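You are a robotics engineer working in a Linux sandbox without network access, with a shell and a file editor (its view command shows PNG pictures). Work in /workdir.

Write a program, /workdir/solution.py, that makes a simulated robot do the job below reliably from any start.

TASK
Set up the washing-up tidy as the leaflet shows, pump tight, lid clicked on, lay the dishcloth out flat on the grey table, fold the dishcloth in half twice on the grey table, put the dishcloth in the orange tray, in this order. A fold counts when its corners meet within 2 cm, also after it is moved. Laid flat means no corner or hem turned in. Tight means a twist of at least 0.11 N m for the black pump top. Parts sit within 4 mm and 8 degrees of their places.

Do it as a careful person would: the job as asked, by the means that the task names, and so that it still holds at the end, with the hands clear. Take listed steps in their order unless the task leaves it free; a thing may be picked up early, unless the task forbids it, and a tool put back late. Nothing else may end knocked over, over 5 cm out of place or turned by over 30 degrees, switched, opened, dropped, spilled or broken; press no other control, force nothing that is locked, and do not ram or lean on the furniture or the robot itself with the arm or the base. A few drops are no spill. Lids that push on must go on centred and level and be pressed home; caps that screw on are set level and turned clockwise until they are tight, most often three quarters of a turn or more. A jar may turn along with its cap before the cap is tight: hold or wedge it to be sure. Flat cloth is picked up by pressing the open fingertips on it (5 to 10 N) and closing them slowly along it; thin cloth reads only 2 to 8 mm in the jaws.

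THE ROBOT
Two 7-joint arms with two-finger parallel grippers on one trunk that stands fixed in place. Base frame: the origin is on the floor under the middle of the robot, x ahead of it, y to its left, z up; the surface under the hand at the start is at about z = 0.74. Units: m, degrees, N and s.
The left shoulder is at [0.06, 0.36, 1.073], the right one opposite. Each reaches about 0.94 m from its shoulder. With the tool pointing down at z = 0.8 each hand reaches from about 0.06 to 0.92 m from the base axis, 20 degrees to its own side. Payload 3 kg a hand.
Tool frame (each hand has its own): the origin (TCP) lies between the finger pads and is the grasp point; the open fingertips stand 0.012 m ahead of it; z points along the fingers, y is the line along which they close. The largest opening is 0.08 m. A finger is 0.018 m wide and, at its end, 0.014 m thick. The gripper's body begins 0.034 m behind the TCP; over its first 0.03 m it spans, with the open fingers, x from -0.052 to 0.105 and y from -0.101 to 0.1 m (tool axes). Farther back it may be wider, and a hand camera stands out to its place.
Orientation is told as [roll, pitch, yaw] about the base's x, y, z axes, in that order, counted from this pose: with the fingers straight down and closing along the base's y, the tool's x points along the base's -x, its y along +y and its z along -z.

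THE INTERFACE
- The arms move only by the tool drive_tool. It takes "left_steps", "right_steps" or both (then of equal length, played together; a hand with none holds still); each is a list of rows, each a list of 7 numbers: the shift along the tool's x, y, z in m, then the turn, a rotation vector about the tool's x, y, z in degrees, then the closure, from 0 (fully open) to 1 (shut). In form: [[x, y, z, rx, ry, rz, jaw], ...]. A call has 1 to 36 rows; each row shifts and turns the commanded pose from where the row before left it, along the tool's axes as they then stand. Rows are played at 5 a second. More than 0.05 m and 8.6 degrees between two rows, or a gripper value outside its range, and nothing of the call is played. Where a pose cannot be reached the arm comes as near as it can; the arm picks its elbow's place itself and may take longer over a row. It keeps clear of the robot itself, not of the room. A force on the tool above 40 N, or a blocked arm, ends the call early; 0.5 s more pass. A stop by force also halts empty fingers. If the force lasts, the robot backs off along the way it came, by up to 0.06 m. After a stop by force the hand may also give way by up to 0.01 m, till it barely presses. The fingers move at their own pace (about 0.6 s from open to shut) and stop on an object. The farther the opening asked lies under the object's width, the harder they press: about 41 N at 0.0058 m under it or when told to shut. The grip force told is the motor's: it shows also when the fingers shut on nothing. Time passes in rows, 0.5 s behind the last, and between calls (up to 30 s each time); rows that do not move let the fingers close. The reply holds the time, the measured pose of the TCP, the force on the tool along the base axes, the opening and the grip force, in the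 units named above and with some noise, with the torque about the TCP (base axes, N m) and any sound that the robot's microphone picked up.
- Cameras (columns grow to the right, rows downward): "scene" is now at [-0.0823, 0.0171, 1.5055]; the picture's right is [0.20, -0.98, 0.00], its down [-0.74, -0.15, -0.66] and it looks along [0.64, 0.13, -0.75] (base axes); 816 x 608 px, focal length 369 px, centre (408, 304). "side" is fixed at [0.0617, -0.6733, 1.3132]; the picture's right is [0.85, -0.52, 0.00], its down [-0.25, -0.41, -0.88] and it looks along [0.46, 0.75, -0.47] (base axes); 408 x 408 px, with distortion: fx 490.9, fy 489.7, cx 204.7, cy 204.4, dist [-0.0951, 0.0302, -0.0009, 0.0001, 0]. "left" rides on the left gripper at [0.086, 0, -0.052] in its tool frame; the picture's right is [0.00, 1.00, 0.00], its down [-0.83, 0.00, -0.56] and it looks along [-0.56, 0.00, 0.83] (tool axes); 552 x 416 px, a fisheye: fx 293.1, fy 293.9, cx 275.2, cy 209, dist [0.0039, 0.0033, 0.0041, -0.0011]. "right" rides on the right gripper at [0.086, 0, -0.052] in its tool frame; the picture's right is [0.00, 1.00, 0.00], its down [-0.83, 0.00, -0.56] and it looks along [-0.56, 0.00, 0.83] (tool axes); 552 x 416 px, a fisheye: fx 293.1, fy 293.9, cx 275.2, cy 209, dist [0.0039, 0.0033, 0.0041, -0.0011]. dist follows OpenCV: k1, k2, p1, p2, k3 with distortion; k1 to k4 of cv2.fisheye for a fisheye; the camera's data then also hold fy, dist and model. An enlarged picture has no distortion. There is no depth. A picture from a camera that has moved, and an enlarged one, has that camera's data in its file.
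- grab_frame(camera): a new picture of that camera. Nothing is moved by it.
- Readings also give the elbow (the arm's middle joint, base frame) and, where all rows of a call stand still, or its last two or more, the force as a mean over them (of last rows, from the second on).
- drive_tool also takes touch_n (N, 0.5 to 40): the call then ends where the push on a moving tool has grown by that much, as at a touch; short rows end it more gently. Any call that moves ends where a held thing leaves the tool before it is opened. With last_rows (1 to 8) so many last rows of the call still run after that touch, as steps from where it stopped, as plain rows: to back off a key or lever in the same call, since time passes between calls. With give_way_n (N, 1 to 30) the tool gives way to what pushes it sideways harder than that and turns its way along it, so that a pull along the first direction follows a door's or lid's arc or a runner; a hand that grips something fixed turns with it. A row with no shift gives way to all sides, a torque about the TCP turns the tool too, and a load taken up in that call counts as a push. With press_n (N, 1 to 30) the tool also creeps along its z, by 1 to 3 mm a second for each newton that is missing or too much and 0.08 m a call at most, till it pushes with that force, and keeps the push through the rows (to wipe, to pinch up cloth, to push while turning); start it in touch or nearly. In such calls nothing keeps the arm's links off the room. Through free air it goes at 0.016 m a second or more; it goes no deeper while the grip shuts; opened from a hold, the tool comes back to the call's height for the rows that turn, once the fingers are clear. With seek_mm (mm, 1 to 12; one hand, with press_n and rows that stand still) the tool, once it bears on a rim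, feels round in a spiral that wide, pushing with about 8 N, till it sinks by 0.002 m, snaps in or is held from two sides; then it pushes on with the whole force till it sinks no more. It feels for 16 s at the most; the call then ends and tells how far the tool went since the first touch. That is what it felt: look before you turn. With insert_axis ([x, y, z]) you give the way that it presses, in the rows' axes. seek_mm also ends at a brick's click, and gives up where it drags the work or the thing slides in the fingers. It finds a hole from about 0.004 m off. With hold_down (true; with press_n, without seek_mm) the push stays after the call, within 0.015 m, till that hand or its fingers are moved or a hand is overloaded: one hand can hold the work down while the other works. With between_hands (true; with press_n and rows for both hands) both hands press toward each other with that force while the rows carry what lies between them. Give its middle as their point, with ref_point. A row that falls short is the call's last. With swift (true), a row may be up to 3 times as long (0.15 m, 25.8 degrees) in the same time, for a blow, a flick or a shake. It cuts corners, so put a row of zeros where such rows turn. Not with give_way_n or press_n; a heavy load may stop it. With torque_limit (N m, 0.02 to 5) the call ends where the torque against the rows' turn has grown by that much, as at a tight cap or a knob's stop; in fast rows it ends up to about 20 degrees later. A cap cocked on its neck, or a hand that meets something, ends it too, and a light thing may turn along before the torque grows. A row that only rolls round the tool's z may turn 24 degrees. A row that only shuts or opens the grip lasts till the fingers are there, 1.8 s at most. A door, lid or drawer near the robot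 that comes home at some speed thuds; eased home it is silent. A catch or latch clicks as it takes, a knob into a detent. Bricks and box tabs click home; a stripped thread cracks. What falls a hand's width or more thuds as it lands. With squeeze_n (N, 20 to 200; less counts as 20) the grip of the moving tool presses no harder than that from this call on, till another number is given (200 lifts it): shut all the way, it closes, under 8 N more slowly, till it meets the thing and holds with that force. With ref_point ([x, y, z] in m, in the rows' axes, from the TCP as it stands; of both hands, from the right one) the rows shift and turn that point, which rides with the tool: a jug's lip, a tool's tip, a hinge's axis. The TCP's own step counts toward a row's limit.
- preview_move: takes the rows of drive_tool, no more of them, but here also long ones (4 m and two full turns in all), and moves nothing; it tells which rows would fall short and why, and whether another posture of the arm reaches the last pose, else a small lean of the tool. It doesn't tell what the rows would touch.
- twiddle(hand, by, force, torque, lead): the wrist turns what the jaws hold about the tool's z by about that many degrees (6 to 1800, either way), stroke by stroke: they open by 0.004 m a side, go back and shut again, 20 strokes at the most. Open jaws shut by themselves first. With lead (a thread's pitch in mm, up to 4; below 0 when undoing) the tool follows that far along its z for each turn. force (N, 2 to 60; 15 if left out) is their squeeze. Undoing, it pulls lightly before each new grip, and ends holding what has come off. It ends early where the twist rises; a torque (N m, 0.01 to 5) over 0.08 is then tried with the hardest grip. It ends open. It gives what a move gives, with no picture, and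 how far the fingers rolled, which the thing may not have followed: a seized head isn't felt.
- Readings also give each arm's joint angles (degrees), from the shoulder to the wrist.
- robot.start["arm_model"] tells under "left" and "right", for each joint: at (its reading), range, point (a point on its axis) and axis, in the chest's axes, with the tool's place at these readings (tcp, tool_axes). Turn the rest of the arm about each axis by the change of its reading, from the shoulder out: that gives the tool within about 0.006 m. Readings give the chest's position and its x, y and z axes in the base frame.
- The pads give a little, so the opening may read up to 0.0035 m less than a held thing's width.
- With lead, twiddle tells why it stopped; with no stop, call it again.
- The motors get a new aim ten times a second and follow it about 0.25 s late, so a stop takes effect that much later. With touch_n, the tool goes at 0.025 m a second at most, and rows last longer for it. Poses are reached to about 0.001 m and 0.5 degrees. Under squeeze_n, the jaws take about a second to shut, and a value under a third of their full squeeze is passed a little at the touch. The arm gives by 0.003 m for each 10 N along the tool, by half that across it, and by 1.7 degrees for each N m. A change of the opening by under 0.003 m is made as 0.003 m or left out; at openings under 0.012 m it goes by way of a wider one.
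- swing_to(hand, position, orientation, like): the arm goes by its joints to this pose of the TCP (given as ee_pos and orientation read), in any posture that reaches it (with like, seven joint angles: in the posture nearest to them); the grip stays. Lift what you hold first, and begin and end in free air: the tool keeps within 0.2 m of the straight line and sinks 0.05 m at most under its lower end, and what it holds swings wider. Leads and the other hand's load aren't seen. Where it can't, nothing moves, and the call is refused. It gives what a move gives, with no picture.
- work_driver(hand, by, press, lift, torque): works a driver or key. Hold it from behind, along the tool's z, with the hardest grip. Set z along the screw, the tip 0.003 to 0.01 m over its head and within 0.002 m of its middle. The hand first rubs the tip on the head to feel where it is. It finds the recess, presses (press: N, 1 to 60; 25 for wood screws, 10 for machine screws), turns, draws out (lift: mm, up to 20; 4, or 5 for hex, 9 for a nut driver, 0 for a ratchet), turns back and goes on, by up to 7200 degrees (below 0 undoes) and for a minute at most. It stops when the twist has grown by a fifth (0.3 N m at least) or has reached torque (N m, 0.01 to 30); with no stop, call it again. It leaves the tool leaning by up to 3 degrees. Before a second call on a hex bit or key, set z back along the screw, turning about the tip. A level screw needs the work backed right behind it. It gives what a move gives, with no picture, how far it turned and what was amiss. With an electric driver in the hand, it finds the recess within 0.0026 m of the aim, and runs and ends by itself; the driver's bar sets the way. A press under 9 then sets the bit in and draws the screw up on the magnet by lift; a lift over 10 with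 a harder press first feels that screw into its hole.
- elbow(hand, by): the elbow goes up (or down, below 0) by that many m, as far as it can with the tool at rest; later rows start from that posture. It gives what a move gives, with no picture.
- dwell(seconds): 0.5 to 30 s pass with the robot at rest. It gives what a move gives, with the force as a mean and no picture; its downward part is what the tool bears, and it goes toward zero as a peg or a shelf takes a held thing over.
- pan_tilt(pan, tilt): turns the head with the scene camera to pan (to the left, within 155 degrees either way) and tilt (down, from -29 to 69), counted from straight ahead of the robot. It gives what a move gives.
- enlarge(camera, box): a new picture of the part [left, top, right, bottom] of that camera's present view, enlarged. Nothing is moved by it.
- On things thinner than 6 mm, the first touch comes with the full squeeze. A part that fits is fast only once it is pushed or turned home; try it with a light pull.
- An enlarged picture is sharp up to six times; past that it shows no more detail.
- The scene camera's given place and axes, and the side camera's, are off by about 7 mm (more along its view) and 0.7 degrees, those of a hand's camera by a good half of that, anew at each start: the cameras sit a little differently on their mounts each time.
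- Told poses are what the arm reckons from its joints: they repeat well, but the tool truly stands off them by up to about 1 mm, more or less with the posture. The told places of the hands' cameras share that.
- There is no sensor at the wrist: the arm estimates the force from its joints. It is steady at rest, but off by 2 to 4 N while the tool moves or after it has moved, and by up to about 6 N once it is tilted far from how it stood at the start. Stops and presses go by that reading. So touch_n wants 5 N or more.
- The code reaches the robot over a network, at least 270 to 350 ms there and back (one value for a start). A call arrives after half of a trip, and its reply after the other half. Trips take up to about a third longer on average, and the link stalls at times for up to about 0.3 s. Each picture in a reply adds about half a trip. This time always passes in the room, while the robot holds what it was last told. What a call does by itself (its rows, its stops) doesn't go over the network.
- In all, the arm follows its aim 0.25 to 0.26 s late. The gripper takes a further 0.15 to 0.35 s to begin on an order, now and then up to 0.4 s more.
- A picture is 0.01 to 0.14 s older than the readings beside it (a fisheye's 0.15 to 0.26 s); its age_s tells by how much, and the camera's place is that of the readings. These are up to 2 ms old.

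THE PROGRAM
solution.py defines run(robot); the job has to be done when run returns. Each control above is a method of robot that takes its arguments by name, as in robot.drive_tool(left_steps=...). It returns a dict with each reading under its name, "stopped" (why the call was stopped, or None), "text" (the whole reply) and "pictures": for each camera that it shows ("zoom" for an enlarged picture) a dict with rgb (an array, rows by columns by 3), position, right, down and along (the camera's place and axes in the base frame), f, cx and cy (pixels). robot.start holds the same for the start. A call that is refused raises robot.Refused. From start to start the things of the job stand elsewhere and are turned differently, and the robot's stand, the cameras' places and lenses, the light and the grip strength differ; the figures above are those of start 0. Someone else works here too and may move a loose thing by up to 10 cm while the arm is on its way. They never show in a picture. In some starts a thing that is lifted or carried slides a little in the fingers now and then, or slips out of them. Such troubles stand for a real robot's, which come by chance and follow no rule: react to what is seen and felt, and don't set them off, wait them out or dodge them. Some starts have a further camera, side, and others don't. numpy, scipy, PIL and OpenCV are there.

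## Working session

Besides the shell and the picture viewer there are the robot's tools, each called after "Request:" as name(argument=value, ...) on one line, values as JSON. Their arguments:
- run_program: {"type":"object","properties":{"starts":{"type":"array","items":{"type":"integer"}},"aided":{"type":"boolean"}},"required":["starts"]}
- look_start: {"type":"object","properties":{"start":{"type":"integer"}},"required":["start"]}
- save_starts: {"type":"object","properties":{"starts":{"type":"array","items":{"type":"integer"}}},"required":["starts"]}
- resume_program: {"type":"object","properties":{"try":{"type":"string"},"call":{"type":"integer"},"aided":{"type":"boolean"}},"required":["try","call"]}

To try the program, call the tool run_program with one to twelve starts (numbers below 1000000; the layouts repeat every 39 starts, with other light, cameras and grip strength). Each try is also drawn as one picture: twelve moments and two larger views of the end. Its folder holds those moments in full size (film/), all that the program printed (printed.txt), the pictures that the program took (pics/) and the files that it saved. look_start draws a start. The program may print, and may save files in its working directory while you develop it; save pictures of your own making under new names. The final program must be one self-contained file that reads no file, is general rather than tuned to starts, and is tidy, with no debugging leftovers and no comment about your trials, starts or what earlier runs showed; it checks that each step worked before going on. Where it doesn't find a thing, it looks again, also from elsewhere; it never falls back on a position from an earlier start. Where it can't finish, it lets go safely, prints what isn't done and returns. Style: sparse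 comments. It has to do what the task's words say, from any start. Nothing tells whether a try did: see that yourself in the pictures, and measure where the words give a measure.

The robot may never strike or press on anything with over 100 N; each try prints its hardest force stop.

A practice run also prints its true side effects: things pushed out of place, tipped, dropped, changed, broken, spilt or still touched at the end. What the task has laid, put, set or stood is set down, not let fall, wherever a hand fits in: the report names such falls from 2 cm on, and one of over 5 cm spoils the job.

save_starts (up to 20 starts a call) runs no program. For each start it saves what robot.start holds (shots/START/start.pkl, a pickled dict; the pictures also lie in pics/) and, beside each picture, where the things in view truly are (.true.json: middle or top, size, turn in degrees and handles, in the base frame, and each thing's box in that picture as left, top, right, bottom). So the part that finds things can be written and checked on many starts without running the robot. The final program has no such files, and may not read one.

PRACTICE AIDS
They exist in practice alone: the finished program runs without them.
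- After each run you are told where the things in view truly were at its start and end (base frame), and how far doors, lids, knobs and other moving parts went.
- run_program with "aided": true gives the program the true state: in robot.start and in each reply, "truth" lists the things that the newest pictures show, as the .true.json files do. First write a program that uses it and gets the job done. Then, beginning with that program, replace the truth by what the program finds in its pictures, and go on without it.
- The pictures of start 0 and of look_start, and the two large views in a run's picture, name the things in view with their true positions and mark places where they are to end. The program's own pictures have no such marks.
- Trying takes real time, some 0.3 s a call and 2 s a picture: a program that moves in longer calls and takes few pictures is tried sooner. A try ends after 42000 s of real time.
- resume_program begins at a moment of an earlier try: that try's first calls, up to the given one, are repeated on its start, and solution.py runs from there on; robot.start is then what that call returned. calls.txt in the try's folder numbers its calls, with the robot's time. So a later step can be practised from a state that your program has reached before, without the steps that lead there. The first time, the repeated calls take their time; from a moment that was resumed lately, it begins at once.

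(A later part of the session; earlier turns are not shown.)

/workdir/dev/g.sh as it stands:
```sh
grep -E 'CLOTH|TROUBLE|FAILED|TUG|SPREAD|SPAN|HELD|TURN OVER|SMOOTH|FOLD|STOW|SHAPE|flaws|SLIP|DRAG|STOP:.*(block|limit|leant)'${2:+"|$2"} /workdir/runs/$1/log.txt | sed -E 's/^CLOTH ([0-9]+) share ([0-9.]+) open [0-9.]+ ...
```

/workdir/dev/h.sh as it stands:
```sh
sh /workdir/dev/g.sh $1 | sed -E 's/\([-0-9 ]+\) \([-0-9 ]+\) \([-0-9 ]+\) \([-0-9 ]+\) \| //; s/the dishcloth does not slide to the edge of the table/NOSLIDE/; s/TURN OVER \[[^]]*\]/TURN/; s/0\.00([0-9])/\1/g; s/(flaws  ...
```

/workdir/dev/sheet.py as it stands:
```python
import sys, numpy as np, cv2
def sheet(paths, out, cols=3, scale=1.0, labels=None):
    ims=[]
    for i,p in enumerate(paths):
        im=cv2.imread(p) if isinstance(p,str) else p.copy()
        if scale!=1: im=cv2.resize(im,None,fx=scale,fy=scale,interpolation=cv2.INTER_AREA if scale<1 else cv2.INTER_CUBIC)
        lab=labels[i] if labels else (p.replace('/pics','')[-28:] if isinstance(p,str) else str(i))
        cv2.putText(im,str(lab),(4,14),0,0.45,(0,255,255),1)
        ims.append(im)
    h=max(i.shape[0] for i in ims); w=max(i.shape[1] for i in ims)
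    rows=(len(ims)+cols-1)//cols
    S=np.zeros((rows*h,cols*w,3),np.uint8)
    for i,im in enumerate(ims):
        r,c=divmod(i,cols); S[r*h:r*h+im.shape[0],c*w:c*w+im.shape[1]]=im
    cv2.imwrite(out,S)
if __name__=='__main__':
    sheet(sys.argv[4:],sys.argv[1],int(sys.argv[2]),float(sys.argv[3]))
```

```bash
cd /workdir; for s in 84 90 91 88 83 93 96; do echo "== $s"; sh dev/h.sh 030_start$s | cut -c1-170 | head -34; grep -E "DONE|REPLAN|REFUSED" runs/030_start$s/log.txt | cut -c1-100 | tr '\n' ' '; echo; done
```

```text
== 84
(+3) C3 0.22 h68 78 50 219 152 TUG 0.32 0.30 
C4 0.29 h44 103 63 240 206 TUG 0.32 0.15 
C5 0.28 h42 107 49 239 202 TUG 0.32 0.15 
C6 0.36 h39 106 97 236 259 TUG 0.32 0.07 SPR -0.5 away [0.32, 0.07] nip 0 HELD [27, 41] SPAN 0.326 2 2 
C7 0.50 h34 267 281 133 329 SPR 1.1 toward [0.07, 0.37] nip 0 HELD [31, 27] SPAN 0.211 31 27 
C8 0.88 h29 265 285 277 239 TURN 0.33 
C9 0.87 h29 265 287 277 239 HELD [2, 2] 
C10 1.02 h6 276 334 272 336 SMOOTH 
C11 1.02 h5 276 334 273 335 flaws [-0.39 0.83 0.69 0.52 0.51 0.55 0.65] FOLD 
C12 0.99 h7 275 327 274 335 HELD [2, 2] 
C13 0.52 h10 273 7 275 4 SHAPE [279 168 273 169.] errors [ 5 1 1 -0.] FOLD 
C14 0.51 h10 274 6 275 4 HELD [27, 27] 
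C15 0.27 h15 5 3 5 5 SHAPE [172 138 171 142.] errors [3 1 2 4.] STOW 
C16 0.27 h16 6 6 9 5 HELD [44] 
C17 0.26 h20 7 4 8 6 SHAPE [137 168 142 170.] errors [-5 2 2 -6.] FAILED cap 
DONE laying out, folding and stowing the dishcloth 
== 90
(+3) C3 0.21 h79 91 31 178 96 TUG 0.15 0.36 
C4 0.22 h59 85 51 186 99 TUG 0.18 0.31 
(+1) C6 0.25 h38 105 115 194 98 TUG 0.16 0.24 
C7 0.29 h51 114 143 204 91 TUG 0.17 0.22 
(+1) C9 0.35 h43 125 184 191 82 TUG 0.22 0.13 SPR 0.1 away [0.22, 0.13] nip 0 HELD [42, 2] SPAN 0.267 42 21 
C10 0.88 h21 274 313 219 333 TURN 0.275 
(+1) C12 0.81 h24 271 266 229 330 !! the hands cannot do that together 
(+1) C14 0.89 h19 274 312 231 333 TURN 0.275 
C15 0.88 h22 273 313 223 333 HELD [17, 16] 
(+1) C17 0.98 h11 276 315 268 335 SMOOTH !! neither hand can do that 
C18 0.98 h11 275 316 268 335 flaws [0.3 1.33 0.81 0.93 0.51 0.5 0.61] TURN 0.275 
C19 1.00 h9 273 332 270 328 HELD [2, 2] 
C20 1.01 h9 274 329 274 335 SMOOTH !! neither hand can do that 
C21 1.01 h9 274 329 274 335 flaws [-0.25 0.54 0.61 0.55 0.55 0.61 0.66] 
C22 0.77 h28 273 275 271 235 TURN 0.33 
(+1) C24 0.68 h32 272 187 261 256 HELD [18, 18] 
C25 0.78 h29 153 317 262 336 TURN 0.275 
(+1) C27 0.69 h12 226 327 267 337 HELD [17, 0.0] !! the grip has missed 
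(+4) C32 0.96 h16 276 302 268 337 SMOOTH FAILED cap 

== 91
(+4) C4 0.21 h44 65 72 207 147 TUG 0.25 0.31 
C5 0.24 h44 116 77 207 114 TUG 0.24 0.29 
C6 0.25 h45 157 80 207 93 SPR -0.8 toward [0.20, 0.14] nip 0 HELD [41, 96] !! the grip has missed 
C7 0.26 h43 170 77 207 92 TUG 0.17 0.24 
C8 0.28 h41 180 64 206 156 SPR 0.3 toward [0.15, 0.16] nip 1 HELD [23, 23] SPAN 0.229 23 2 
C9 0.88 h27 250 267 273 243 TURN 0.33 
C10 0.87 h18 251 267 278 242 HELD [2, 2] 
C11 1.01 h23 267 331 273 326 SMOOTH 
C12 1.01 h23 272 334 273 327 flaws [-0.25 0.85 0.88 0.89 0.53 0.62 0.63] FOLD 
C13 1.00 h20 271 330 275 327 HELD [2, 2] 
C14 0.52 h10 266 12 276 4 SHAPE [277 167 275 168.] errors [ 4 -1 6 2.] FOLD 
C15 0.51 h10 266 12 271 8 HELD [26, 26] 
C16 0.26 h22 5 11 19 12 SHAPE [172 139 170 133.] errors [ 4 3 1 -6.] STOW 
C17 0.26 h20 5 13 20 11 HELD [43] 
C18 0.26 h21 6 8 17 12 SHAPE [135 169 142 170.] errors [-0 1 2 -4.] !! cannot find the brush FAILED cannot find the brush 
DONE laying out, folding and stowing the dishcloth 
== 88
(+3) C3 0.31 h65 89 68 154 94 TUG 0.29 0.28 
C4 0.43 h56 107 101 197 153 TUG 0.29 0.28 SPR -0.2 away [0.29, 0.28] nip 0 HELD [31, 31] SPAN 0.211 31 3 
C5 0.92 h20 275 320 234 276 TURN 0.33 
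C6 0.97 h20 273 330 239 290 HELD [2, 19] 
C7 1.01 h8 271 337 273 332 SMOOTH 
C8 1.02 h6 271 336 275 333 flaws [-0.31 0.85 0.75 0.68 0.5 0.52 0.57] FOLD 
C9 1.00 h9 272 333 272 331 HELD [19, 19] 
C10 0.52 h15 273 7 271 19 SHAPE [277 167 278 168.] errors [2 0 8 2.] FOLD 
C11 0.52 h14 274 5 275 18 HELD [26, 28] 
C12 0.26 h28 9 6 26 21 SHAPE [175 132 165 139.] errors [ 7 -6 -2 -2.] STOW 
C13 0.26 h28 10 6 26 20 HELD [43] 
C14 0.26 h33 11 11 21 21 SHAPE [140 166 137 173.] errors [-2 -5 3 4.] FAILED cap 
DONE laying out, folding and stowing the dishcloth 
== 83
(+3) C3 0.26 h65 75 61 126 62 TUG 0.23 0.31 
C4 0.33 h61 77 97 135 108 TUG 0.31 0.29 SPR -2.7 away [0.31, 0.29] nip 0 HELD [46, 46] SPAN 0.278 23 32 
C5 0.65 h36 209 281 47 277 TURN 0.275 
(+3) C9 0.70 h32 270 307 35 275 !! NOSLIDE 
(+1) C11 0.72 h28 260 303 49 274 TURN 0.275 
C12 0.73 h28 270 308 47 279 HELD [2, 17] 
C13 1.01 h8 271 335 274 328 SMOOTH 
C14 1.01 h8 271 334 275 328 flaws [-0.21 0.69 0.7 0.52 0.61 0.53 0.62] SPR 2.9 away [0.08, 0.09] nip 1 HELD [49, 38] SLIP SPAN 0.221 0.0 23 
(+2) C17 0.54 h25 139 190 214 296 SPR -1.2 toward [0.31, 0.08] nip 0 HELD [55, 38] !! the two grips are too close along the cloth !! cannot find the dishcloth !! cannot f

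== 93
(+4) C4 0.40 h52 92 82 238 214 TUG 0.07 0.23 
C5 0.46 h49 93 121 261 221 SPR 1.4 away [0.07, 0.25] nip 0 HELD [37, 5] SPAN 0.204 28 34 
C6 0.85 h26 277 278 249 315 TURN 0.33 
C7 0.95 h13 275 326 258 322 HELD [19, 19] 
C8 1.01 h9 272 336 272 329 SMOOTH 
C9 1.01 h8 272 336 274 328 flaws [-0.22 0.8 0.72 0.62 0.67 0.57 0.62] FOLD 
C10 1.01 h9 273 334 274 328 HELD [15, 19] 
C11 0.51 h24 275 6 251 31 SHAPE [276 166 275 168.] errors [ 3 -1 4 -1.] FOLD 
C12 0.51 h22 277 5 254 31 HELD [25, 25] 
C13 0.27 h25 14 7 14 13 SHAPE [172 143 170 135.] errors [ 5 6 4 -3.] STOW 
C14 0.27 h25 16 8 15 12 !! neither hand can do that 
(+1) C16 0.27 h24 13 7 13 11 STOW 
C17 0.27 h24 15 8 14 12 !! neither hand can do that 
(+1) C19 0.27 h24 13 7 13 11 STOW 
C20 0.27 h24 15 8 13 11 HELD [4] 
C21 0.26 h27 7 7 12 7 SHAPE [139 169 139 168.] errors [-1 -2 -2 -6.] FAILED cap 
DONE laying out, folding and stowing the dishcloth 
== 96
(+3) C3 0.34 h70 93 61 216 168 TUG 0.15 0.25 
C4 0.41 h65 91 120 251 186 SPR 1.3 away [0.15, 0.15] nip 0 HELD [23, 23] SPAN 0.216 23 23 
C5 0.94 h17 276 320 264 326 TURN 0.33 
C6 0.96 h14 274 324 270 329 HELD [2, 2] 
C7 1.02 h6 271 337 278 333 SMOOTH 
C8 1.01 h6 272 337 278 333 flaws [-0.3 0.72 0.68 0.47 0.48 0.44 0.5 ] FOLD 
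C9 1.01 h6 272 336 278 334 HELD [2, 2] 
C10 0.52 h11 274 6 275 4 SHAPE [277 166 278 167.] errors [ 4 -1 8 -2.] FOLD 
C11 0.51 h11 275 6 275 5 HELD [26, 26] 
C12 0.27 h23 14 6 9 2 SHAPE [171 141 180 139.] errors [ 4 4 12 -1.] !! the corners of the dishcloth do not meet 
(+1) C14 0.27 h23 14 6 9 2 SPR 1.2 toward [0.08, 0.10] nip 0 HELD [66, 5] !! the grip has missed 
C15 0.26 h21 15 6 10 15 TUG 0.28 0.32 
C16 0.26 h21 15 6 10 16 TUG 0.29 0.24 
C17 0.26 h18 15 5 10 14 SPR -0.8 toward [0.32, 0.29] nip 1 HELD [43, 46] !! the two grips are too close along the cloth 
C18 0.26 h38 65 7 11 54 TUG 0.20 0.25 
C19 0.26 h38 65 7 11 54 TUG 0.19 0.24 
C20 0.26 h38 65 7 12 53 SPR -0.4 away [0.19, 0.24] nip 2 HELD [59, 59] !! the two grips are too close along the cloth 
C21 0.19 h38 31 9 3 24 SPR -1.7 toward [0.29, 0.09] nip 0 HELD [63, 66] !! the two grips are too close along the cloth 
C22 0.21 h33 17 11 15 16 TUG 0.12 0.29 
C23 0.21 h27 17 12 14 14 TUG 0.17 0.23 
C24 0.21 h27 17 12 14 14 SPR -1.9 toward [0.25, 0.17] nip 1 HELD [59, 53] !! the two grips are too close along the cloth 
C25 0.22 h30 11 12 14 20 TUG 0.21 0.27 
C26 0.22 h27 16 11 14 17 TUG 0.28 0.27 
C27 0.23 h27 53 12 15 59 SPR -0.6 toward [0.09, 0.31] nip 2 FAILED cap 
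```

```bash
cd /workdir; for s in 42 47 51 52 55 84 88 93; do echo "== $s"; grep -E "TROUBLE|FAILED|twist |spout|REFUSED|DONE|relay" runs/030_start$s/log.txt | grep -v stroke | cut -c1-90 | tr '\n' '|' | sed 's/  */ /g'; echo; done; for s in 47 51 52 55; do echo "== $s"; sh dev/h.sh 030_start$s | cut -c1-150 | tail -9; done
```

```text
== 42
PLAN relay 0.04 [0.3912 0.3073 0.7729] 3.0| twist 0.21| spout off -15| spout off 2|TROUBLE the tin has slipped|FAILED cannot find the tin|
== 47
 twist 0.14| spout off 125| spout off 7| spout off 3|TROUBLE the grip on the dish has missed|DONE setting up the tidy|TROUBLE the grip has missed|FAILED cap|
== 51
PLAN relay 0.04 [0.5301 0.0486 0.7738] 2.6| twist 0.16| spout off -73| spout off 3|DONE setting up the tidy|TROUBLE the grip has missed|FAILED cap|
== 52
TROUBLE the bottle is not where it was|PLAN relay 0.034 [0.573 0.228 0.761] 3.2| twist 0.24| spout off -24| spout off 15| spout off -2|DONE setting up the tidy|FAILED cap|
== 55
TROUBLE the grip on the pump has missed|PLAN relay 0.04 [0.4766 0.0965 0.7737] 3.1| twist 0.20| spout off -171| spout off 4|DONE setting up the tidy|FAILED cap|
== 84
DONE laying out, folding and stowing the dishcloth|PLAN relay 0.04 [0.4369 0.0491 0.7738] 2.7|FAILED cap|
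== 88
DONE laying out, folding and stowing the dishcloth| twist 0.21| spout off -18| spout off 17| spout off -3|FAILED cap|
== 93
TROUBLE neither hand can do that|TROUBLE neither hand can do that|DONE laying out, folding and stowing the dishcloth|FAILED cap|
== 47
(+1) C1 0.28 h45 110 19 234 161 !! the grip on the dish has missed 
(+1) C3 0.28 h45 110 19 234 161 TUG 0.09 0.24 
C4 0.29 h43 113 21 241 160 TUG 0.08 0.30 
C5 0.30 h43 115 24 242 159 SPR -0.8 away [0.09, 0.31] nip 0 HELD [24, 51] SPAN 0.230 24 43 
C6 0.44 h32 203 37 269 247 SPR 0.0 away [0.17, 0.18] nip 0 HELD [37, 68] !! the grip has missed 
C7 0.43 h31 203 58 254 250 TUG 0.21 0.24 SPR -0.2 away [0.21, 0.24] nip 1 HELD [26, 34] SPAN 0.267 26 17 
C8 0.84 h22 275 189 257 332 TURN 0.33 
C9 0.93 h23 274 253 265 332 FAILED cap 
== 51
(+3) C3 0.21 h79 91 31 178 96 TUG 0.14 0.36 
C4 0.22 h72 88 45 185 97 TUG 0.18 0.30 
(+1) C6 0.24 h48 107 96 191 92 TUG 0.17 0.29 
C7 0.26 h47 114 118 196 87 SPR -0.9 toward [0.16, 0.12] nip 0 HELD [0.0101, 21] !! the grip has missed 
C8 0.27 h43 118 118 197 95 SPR -0.6 toward [0.18, 0.16] nip 1 HELD [24, 24] FAILED cap 
== 52
(+1) C1 0.21 h73 67 72 210 137 !! the bottle is not where it was 
(+2) C4 0.21 h57 66 61 193 134 TUG 0.26 0.33 
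C5 0.22 h60 64 89 201 124 TUG 0.27 0.28 
C6 0.32 h41 63 146 186 79 SPR -0.3 away [0.31, 0.09] nip 0 HELD [19, 26] SPAN 0.210 19 26 
C7 0.97 h15 275 329 254 325 SMOOTH 
C8 0.98 h9 275 331 261 330 TURN 0.33 
C9 0.97 h9 274 331 260 326 FAILED cap 
== 55
(+1) C1 0.33 h70 77 103 237 158 !! the grip on the pump has missed 
(+1) C3 0.33 h70 77 103 237 158 TUG 0.08 0.25 
C4 0.44 h51 77 170 264 176 SPR 2.3 away [0.08, 0.15] nip 0 HELD [52, 26] SPAN 0.215 23 26 
C5 0.94 h18 276 314 268 328 TURN 0.33 
C6 0.97 h13 276 324 270 328 HELD [2, 19] 
C7 1.01 h6 272 336 279 332 SMOOTH FAILED cap 
```

```bash
cd /workdir; python3 dev/sheet.py /tmp/a.jpg 5 0.72 runs/030_start88/top{08,09,10,12,14}.jpg runs/030_start93/top{09,10,11,13,21}.jpg runs/030_start91/top{12,13,14,16}.jpg runs/030_start96/top12.jpg
```

```text
(no output)
```

View /tmp/a.jpg

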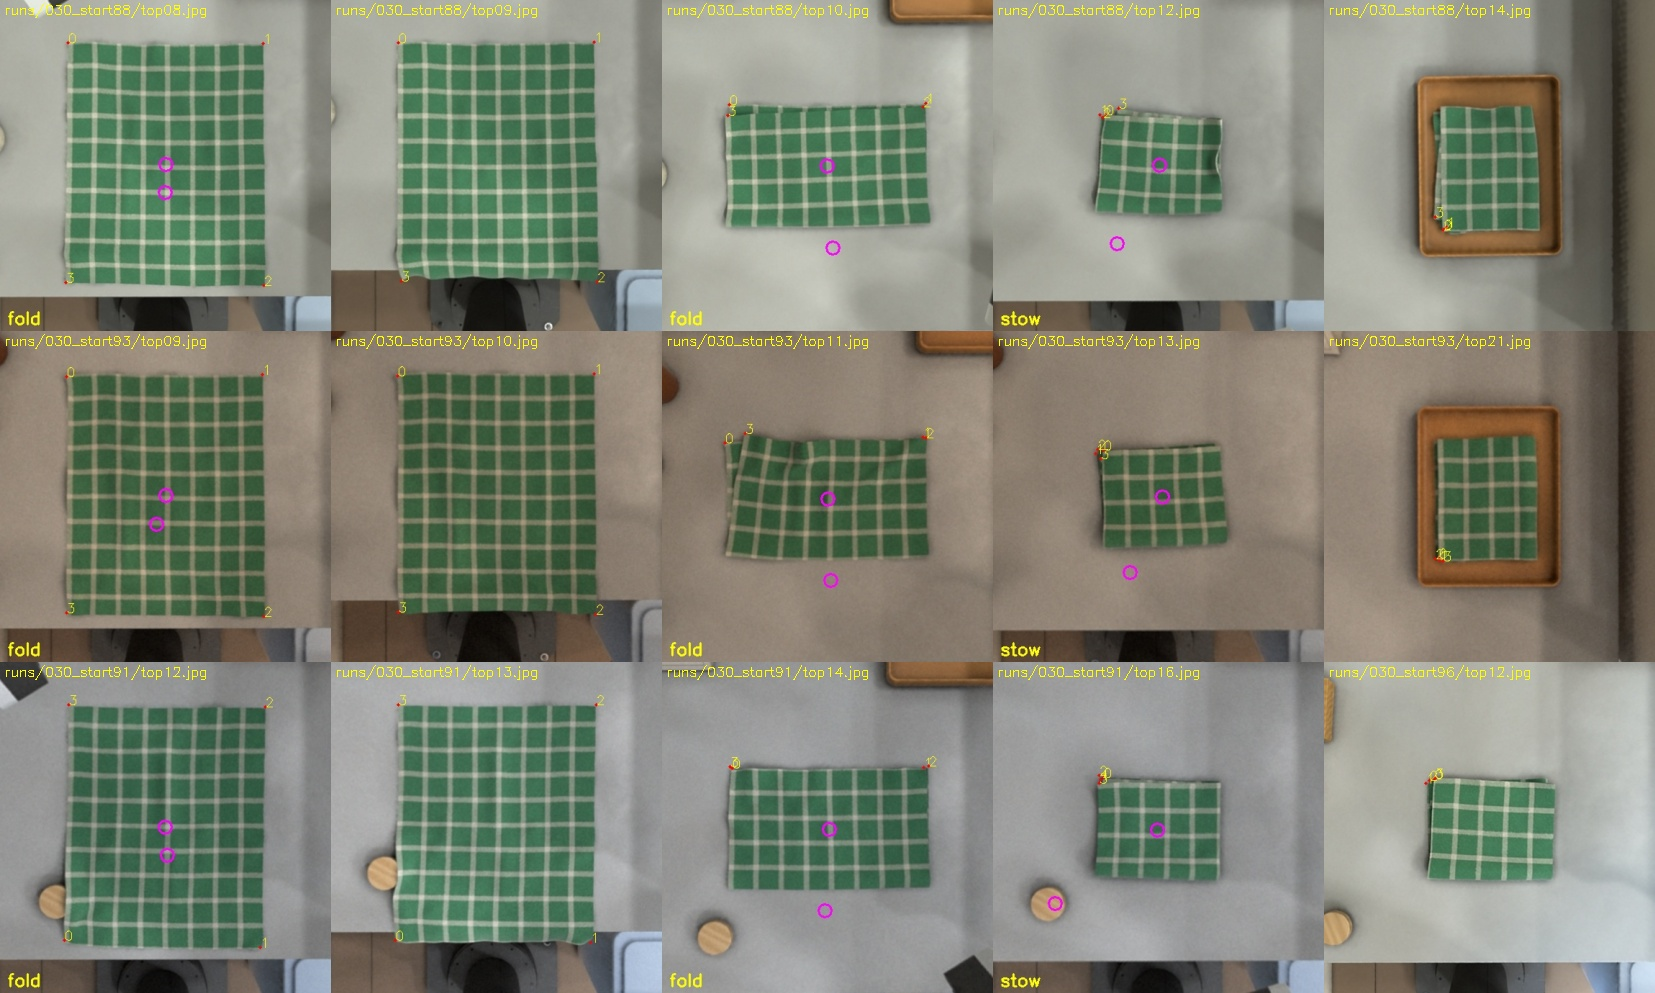

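```bash
cd /workdir; python3 dev/s2.py 030 | cut -c1-200; for s in 88 93 96; do echo == $s; awk '/^FOLD/{n++} n==1' runs/030_start$s/log.txt | grep -E "PLAN both|offer|HELD|SLIP|drive.*L\[.*R\[|CLOTH" | sed -E 's/T\[[^]]*\]//g' | cut -c1-250; done
```

```text
030_start84 F1 L[ 1 -3 2] R[-3 -1 6] t25,25 | F2 [ 2 -4 3] t25,25 max 8
030_start88 F1 L[-15 2 11] R[-5 4 2] t25,25 | F2 [ 6 -15 4] t12,25 max 28
030_start91 F1 L[-2 -3 2] R[-2 7 9] t25,25 | F2 [-4 -2 7] t25,25 max 19
030_start93 F1 L[ 13 -28 0] R[-1 -4 4] t12,25 | F2 [-4 -8 6] t12,25 max 14
030_start96 F1 L[ 0 -3 2] R[-5 -4 1] t25,25 | F2 [ 4 -10 4] t12,25 max 15
== 88
   offer off [39.2 32.7] y 4 true - seen [[0.0, -1.0, 5.0], [3.0, 3.0, 2.0]]
CLOTH 9 share 1.00 open 0.98 top 9 (606  130  2) (607 -142  1) (274 -146 -3) (275  126 -7) | 272 333 272 331 max 432 
   offer off [0. 0.] y 1 true - seen [[4.0, -4.0, -7.0], [3.0, 3.0, -3.0]]
   PLAN both 6.7 (-90, (0, -11), 25) (90, (0, 0), 25) apart 0.034
  #104 t277.8 drive[1]  L[0.4511,0.0512,1.1297] o[0.0,22.2,74.8] F[-2.5,1.6,-0.6]  g0.0778 R[0.4,-0.4806,1.1001] o[-0.2,0.0,-0.1] F[-1.5,-0.8,-1.3]  g0.0779  
  #109 t291.0 drive[4]  L[0.2885,0.1049,0.7971] o[35.0,0.0,-90.0] F[0.1,0.5,-1.3]  g0.0778 R[0.2882,-0.124,0.7973] o[-35.2,-0.1,89.9] F[-0.5,-1.0,-0.3]  g0.0779  
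  #110 t295.6 drive[7] {'touch_n': 10} L[0.3116,0.1052,0.7451] o[34.9,0.0,-90.0] F[0.4,-0.4,-1.3]  g0.0778 R[0.3109,-0.1237,0.7455] o[-35.1,-0.1,89.9] F[-0.7,-0.8,-1.7]  g0.0779  
  #111 t299.5 drive[15]  L[0.2865,0.1051,0.7634] o[35.0,-0.1,-90.0] F[-0.1,0.8,-1.1]  g0.0019 R[0.2861,-0.123,0.7635] o[-35.2,-0.2,89.8] F[-0.4,-0.5,0.0]  g0.0019  
   HELD [0.0019, 0.0019]
  #112 t308.3 drive[35]  L[0.6255,0.1306,0.8472] o[-7.6,-11.0,-88.5] F[0.4,1.3,0.8]  g0.0218 R[0.6252,-0.1404,0.8482] o[7.3,-0.1,90.1] F[-0.6,-1.0,-1.0]  g0.0218  
CLOTH 10 share 0.52 open 0.51 top 15 (606  130  2) (608 -143  1) (603 -139  3) (591  132 13) | 273 7 271 19 max 276 
== 93
   offer off [38.9 36.8] y -11 true - seen [[2.0, -0.0, 1.0], [-1.0, 2.0, 3.0]]
CLOTH 10 share 1.01 open 0.98 top 9 (602  115  9) (605 -158  1) (271 -160  2) (274  114 -3) | 273 334 274 328 max 430 
   offer off [-0.  0.] y 1 true - seen [[3.0, 1.0, -3.0], [0.0, 2.0, 2.0]]
   PLAN both 8.2 (-90, (17, 6), 12) (90, (0, 11), 25) apart 0.040
  #122 t311.5 drive[1]  L[0.4922,-0.0074,1.1298] o[0.0,21.8,14.9] F[-2.0,-1.5,1.6]  g0.0778 R[0.4003,-0.4798,1.1] o[0.1,0.0,0.1] F[0.1,-0.2,-1.4]  g0.0784  
  #126 t322.0 drive[5]  L[0.2886,0.0881,0.7968] o[36.5,13.8,-79.8] F[0.1,1.6,0.0]  g0.0778 R[0.2877,-0.1365,0.7968] o[-35.1,-0.2,89.9] F[-0.7,-0.5,-1.7]  g0.0784  
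  #127 t325.8 drive[7] {'touch_n': 10} L[0.3105,0.0887,0.745] o[36.4,13.8,-79.9] F[-0.2,-0.2,-0.2]  g0.0778 R[0.3106,-0.1372,0.7447] o[-34.9,-0.2,90.0] F[-0.8,-0.9,-3.8]  g0.0784  
  #128 t329.6 drive[15]  L[0.2861,0.0885,0.7636] o[36.4,13.7,-80.0] F[1.3,1.9,0.3]  g0.0015 R[0.2854,-0.1373,0.7635] o[-35.0,-0.2,90.0] F[1.0,-1.7,-2.1]  g0.0019  
   HELD [0.0015, 0.0019]
  #129 t338.0 drive[35]  L[0.6249,0.1122,0.8482] o[-3.4,6.0,-90.3] F[0.0,0.1,-0.9]  g0.0217 R[0.6239,-0.157,0.8484] o[7.6,-10.9,88.5] F[0.3,-0.7,0.2]  g0.0220  
CLOTH 11 share 0.51 open 0.50 top 24 (596  119  7) (604 -156  1) (603 -160  5) (609   91  7) | 275 6 251 31 max 279 
== 96
   offer off [37.3 34.4] y -1 true - seen [[2.0, 4.0, 1.0], [1.0, 2.0, 1.0]]
CLOTH 9 share 1.01 open 0.98 top 6 (608  112  3) (607 -160  1) (271 -160 -3) (274  118 -3) | 272 336 278 334 max 434 
   offer off [0. 0.] y 1 true - seen [[3.0, 3.0, -3.0], [0.0, 3.0, -3.0]]
   PLAN both 6.7 (-90, (0, -11), 25) (90, (0, 0), 25) apart 0.033
  #109 t281.0 drive[1]  L[0.4931,-0.0079,1.1298] o[0.1,21.9,15.1] F[-1.2,1.5,0.0]  g0.0775 R[0.3999,-0.4797,1.0998] o[0.2,0.0,-0.1] F[1.1,0.9,-0.3]  g0.0779  
  #113 t292.6 drive[5]  L[0.2884,0.0907,0.7974] o[35.2,0.0,-90.1] F[-0.7,1.4,0.3]  g0.0775 R[0.2876,-0.1377,0.7966] o[-35.2,-0.1,89.9] F[1.4,2.1,-1.7]  g0.0779  
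  #114 t296.4 drive[7] {'touch_n': 10} L[0.3104,0.0911,0.7452] o[35.1,0.1,-90.1] F[0.5,1.5,0.8]  g0.0775 R[0.3105,-0.1384,0.745] o[-35.1,-0.1,90.0] F[0.2,1.3,-1.2]  g0.0779  
  #115 t300.3 drive[15]  L[0.2855,0.0904,0.7639] o[35.2,-0.1,-90.1] F[0.9,0.9,0.9]  g0.0020 R[0.2856,-0.138,0.7635] o[-35.2,-0.1,90.0] F[2.0,0.0,-0.6]  g0.0020  
   HELD [0.002, 0.002]
  #116 t308.5 drive[35]  L[0.6284,0.1094,0.848] o[-7.6,-11.1,-88.6] F[-1.3,0.1,-1.3]  g0.0218 R[0.6259,-0.1624,0.8473] o[7.6,-0.1,90.0] F[-0.7,0.3,-0.9]  g0.0218  
CLOTH 10 share 0.52 open 0.52 top 11 (605  115  2) (608 -159  1) (603 -163  2) (605  112  4) | 274 6 275 4 max 278 
```

```bash
cd /workdir; awk '/^CLOTH 17/{n=1} n' runs/030_start83/log.txt | sed -E 's/T\[[^]]*\]//g; s/F\[[^]]*\]//g' | cut -c1-230 | head -40; grep -A14 -m1 "^STOW" runs/030_start93/log.txt | sed -E 's/T\[[^]]*\]//g; s/F\[[^]]*\]//g' | cut -c1-200 | grep -v swing;  grep -B3 -m1 "neither" runs/030_start93/log.txt | cut -c1-200; grep -A3 "offer off" runs/030_start93/log.txt | tail -30 | grep -E "offer|PLAN" | cut -c1-100; grep "PLAN" runs/030_start93/log.txt | tail -12 | cut -c1-100
```

```text
CLOTH 17 share 0.54 open 0.52 top 25 (485  -45  4) (366 -116  1) (555 -102  1) (766 -137  1) | 139 190 214 296 max 401 
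   PLAN both 4.5 (-90, 0, 0, 0) (-90, 0, 0, 0) apart 0.012
SPREAD score -1.2 toward ['0.31', '0.08'] nip 0
  #181 t451.8 drive[1]  L[0.5138,-0.1331,1.1295] o[-0.1,21.8,-150.2]   g0.0461 R[0.3997,-0.4799,1.0999] o[0.0,0.0,0.1]   g0.0464  
  #182 t454.8 swing  L[0.3998,0.3602,1.1] o[-0.1,-0.2,0.1]   g0.0461  
  #183 t456.5 swing  R[0.3877,-0.3628,1.0712] o[-0.3,0.0,-1.6]   g0.0464  
  #184 t458.3 swing  R[0.3752,-0.1937,0.94] o[-0.2,-0.1,-5.0]   g0.0464  
  #185 t460.0 swing  R[0.3659,-0.1416,0.8442] o[0.0,0.0,-6.9]   g0.0464  
  #186 t463.3 swing  L[0.5768,-0.0004,0.8439] o[0.2,0.0,-99.3]   g0.0461  
  #187 t465.2 drive[5]  L[0.5433,-0.0226,0.7744] o[0.2,0.0,-99.3]   g0.0461 R[0.399,-0.1192,0.7741] o[0.0,0.1,-6.9]   g0.0464  
  #188 t467.4 drive[6]  L[0.5447,-0.0224,0.7544] o[0.5,-0.1,-99.3]   g0.0458 R[0.4,-0.1186,0.7533] o[0.0,-0.1,-7.0]   g0.0464  
  #189 t468.6 drive[2]  L[0.5446,-0.0224,0.7544] o[0.5,-0.1,-99.3]   g0.0458 R[0.4005,-0.1182,0.753] o[0.0,-0.1,-7.0]   g0.0464  
  #190 t478.0 drive[8]  L[0.5432,-0.0244,0.7546] o[0.2,-0.3,-99.4]   g0.0055 R[0.4013,-0.1176,0.7536] o[0.3,-0.3,-7.1]   g0.0038  
   HELD [0.0055, 0.0038]
  #191 t480.0 drive[3]  L[0.5418,-0.0238,0.7687] o[-0.1,-0.3,-99.6]   g0.0023 R[0.4002,-0.1181,0.7697] o[0.2,-0.2,-7.1]   g0.0035  
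  #192 t481.9 drive[5] {'touch_n': 7} L[0.5415,-0.0247,0.7826] o[-0.5,-0.6,-99.8]   g0.0023 R[0.3993,-0.1198,0.7863] o[0.6,-0.6,-7.2]   g0.0035 STOP:row 3 (right hand): touch 
  #193 t484.6 drive[5]  L[0.545,-0.0207,0.8245] o[0.2,0.1,-99.4]   g0.0461 R[0.3982,-0.1192,0.8238] o[0.0,-0.1,-6.7]   g0.0461  
TROUBLE the two grips are too close along the cloth
TROUBLE cannot find the dishcloth
TROUBLE cannot find the dishcloth
TROUBLE cannot find the dishcloth
TROUBLE cannot find the dishcloth
FAILED there is no free way for the right arm
  #194 t517.8 swing  L[0.3996,0.3606,1.0999] o[-0.1,0.0,0.1]   g0.0461  
  #195 t519.7 swing  R[0.3946,-0.1781,0.9279] o[-0.1,-0.2,-5.1]   g0.0461  
  #196 t521.6 swing  R[0.4008,-0.3577,1.0629] o[-0.1,0.0,-1.8]   g0.0461  
  #197 t523.1 swing  R[0.3996,-0.4799,1.1003] o[0.2,0.0,0.0]   g0.0461  
STOW
   offer off [275.8] y 49 true - seen [[3.0, -1.0, 3.0]]
SLIDE [ 0.476 -0.037] [0.371 0.007] 125
   PLAN left 0.3 120
  #152 t396.4 drive[1]  L[0.4332,-0.0748,1.1292] o[0.0,22.0,-135.0]   g0.0698  
  #154 t400.1 drive[4]  L[0.4751,-0.0373,0.7739] o[-0.2,-0.1,-149.8]   g0.0698  
  #155 t402.1 drive[6]  L[0.4763,-0.0375,0.7555] o[-0.1,-0.1,-149.8]   g0.0698  
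  #156 t403.3 drive[2]  L[0.4763,-0.0373,0.7557] o[-0.1,-0.1,-149.8]   g0.0698  
  #157 t408.7 drive[23]  L[0.3703,0.0074,0.81] o[-0.2,0.1,-24.7]   g0.0698  
  #159 t-1.0 enlar {'camera': 'left', 'box': [110, 0, 440, 295]}   {'1.20 times; it has an f, cx and cy of its own': ''}
CLOTH 14 share 0.27 open 0.26 top 25 (266   14  6) (262    5 -7) (260   12 -3) (269    3  4) | 16 8 15 12 max 16 
   offer off [-4.7] y 3 true - seen [[2.0, 4.0, -3.0]]
  #173 t446.2 swing  L[0.4966,-0.1196,1.1549] o[0.0,2.0,-45.0] F[-0.6,0.5,0.7] T[-0.07,0.0,0.05] g0.0698  
  #174 t-1.0 enlar {'camera': 'left', 'box': [110, 0, 440, 295]}   {'1.20 times; it has an f, cx and cy of its own': ''}
   SEEN tray fit 1.20 at [ 0.558  -0.1794  0.74  ] yaw 90 err [-0.  -1.4] true yaw -90 tilt 0 foot 0.740
TROUBLE neither hand can do that
   offer off [275.8] y 49 true - seen [[3.0, -1.0, 3.0]]
   PLAN left 0.3 120
   offer off [-4.7] y 3 true - seen [[2.0, 4.0, -3.0]]
   offer off [45.2] y 3 true - seen [[2.0, -3.0, 1.0]]
   PLAN left 0.3 -150
   offer off [-4.8] y 0 true - seen [[3.0, 5.0, -2.0]]
   offer off [43.5] y 1 true - seen [[4.0, 4.0, 3.0]]
   PLAN left 0.3 -150
   offer off [-2.1] y 0 true - seen [[4.0, 4.0, 0.0]]
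   PLAN both 6.9 (-90, (0, -11), 12) (90, (0, 11), 25) apart 0.014
   PLAN left 0.3 120
   PLAN right 0.8 (array([ 0.4396, -0.1811,  0.76  ]), np.float64(0.27819650334270885))
   PLAN right 0.3 -30
   PLAN left 0.3 -150
   PLAN right 0.4 -30
   PLAN left 0.3 -150
   PLAN right 2.5 (np.float64(-37.831151627754), 35, 0)
PLAN bottle 2.1 0.0 0.069 room 0.0037 0.0426
PLAN bottle 1.3 0.0 0.074 room 0.0087 0.0449
PLAN pump 1.9 0.0 0.066 room 0.0040 0.0407
PLAN strokes 0.2 0 50
```

```bash
cd /workdir; ls; ls src dev | head -80; wc -l src/*.py; cat dev/b.sh
```

```text
dev
pics
runs
shots
solution.py
src
start0
dev:
__pycache__
aided.py
asm0.py
b.sh
build.py
bx.sh
c1.py
c1b.py
c2.py
c3.py
c4.py
cl0.py
cl1.py
cl2.py
cl3.py
cl4.py
data.py
devhead.py
ds.py
e_sheet_old.py
exp1.py
fake.py
g.sh
g1.py
h.sh
k1.py
k2.py
kin0.py
lay.py
lay2.py
lay3.py
lg.sh
lib0.py
mod.py
mounts.pkl
obs0.pkl
obs1.pkl
p1.py
p2.py
p3.py
p4.py
p5.py
p6.py
p7.py
pic.py
plan_view.py
q.py
q1.py
q2.py
q3.py
q4.py
q5.py
q6.py
q7.py
q8.py
q9.py
r_asm.py
r_cloth.py
r_mix.py
rec.py
s1.py
s2.py
seen.pkl
sheet.py
surveys.py
t1.py
t2.py
t3.py
told.py
truth.py
tw.py
tw2.py
v
v1.py
v10.py
v11.py
v12.py
v13.py
v14.py
   442 src/a_core.py
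    75 src/b_room.py
    70 src/c_view.py
   299 src/d_parts.py
   153 src/e_sheet.py
   303 src/f_tidy.py
   150 src/g_courses.py
   440 src/g_laundry.py
    18 src/h_run.py
  1950 total
cd /workdir
if [ "$1" = final ]; then python3 dev/build.py final src/a_core.py src/b_room.py src/c_view.py src/e_sheet.py src/d_parts.py src/f_tidy.py src/g_courses.py src/g_laundry.py src/h_run.py
else python3 dev/build.py $2 src/a_core.py src/b_room.py src/c_view.py dev/told.py src/e_sheet.py src/d_parts.py src/f_tidy.py src/g_courses.py src/g_laundry.py src/h_run.py dev/$1.py; fi
```

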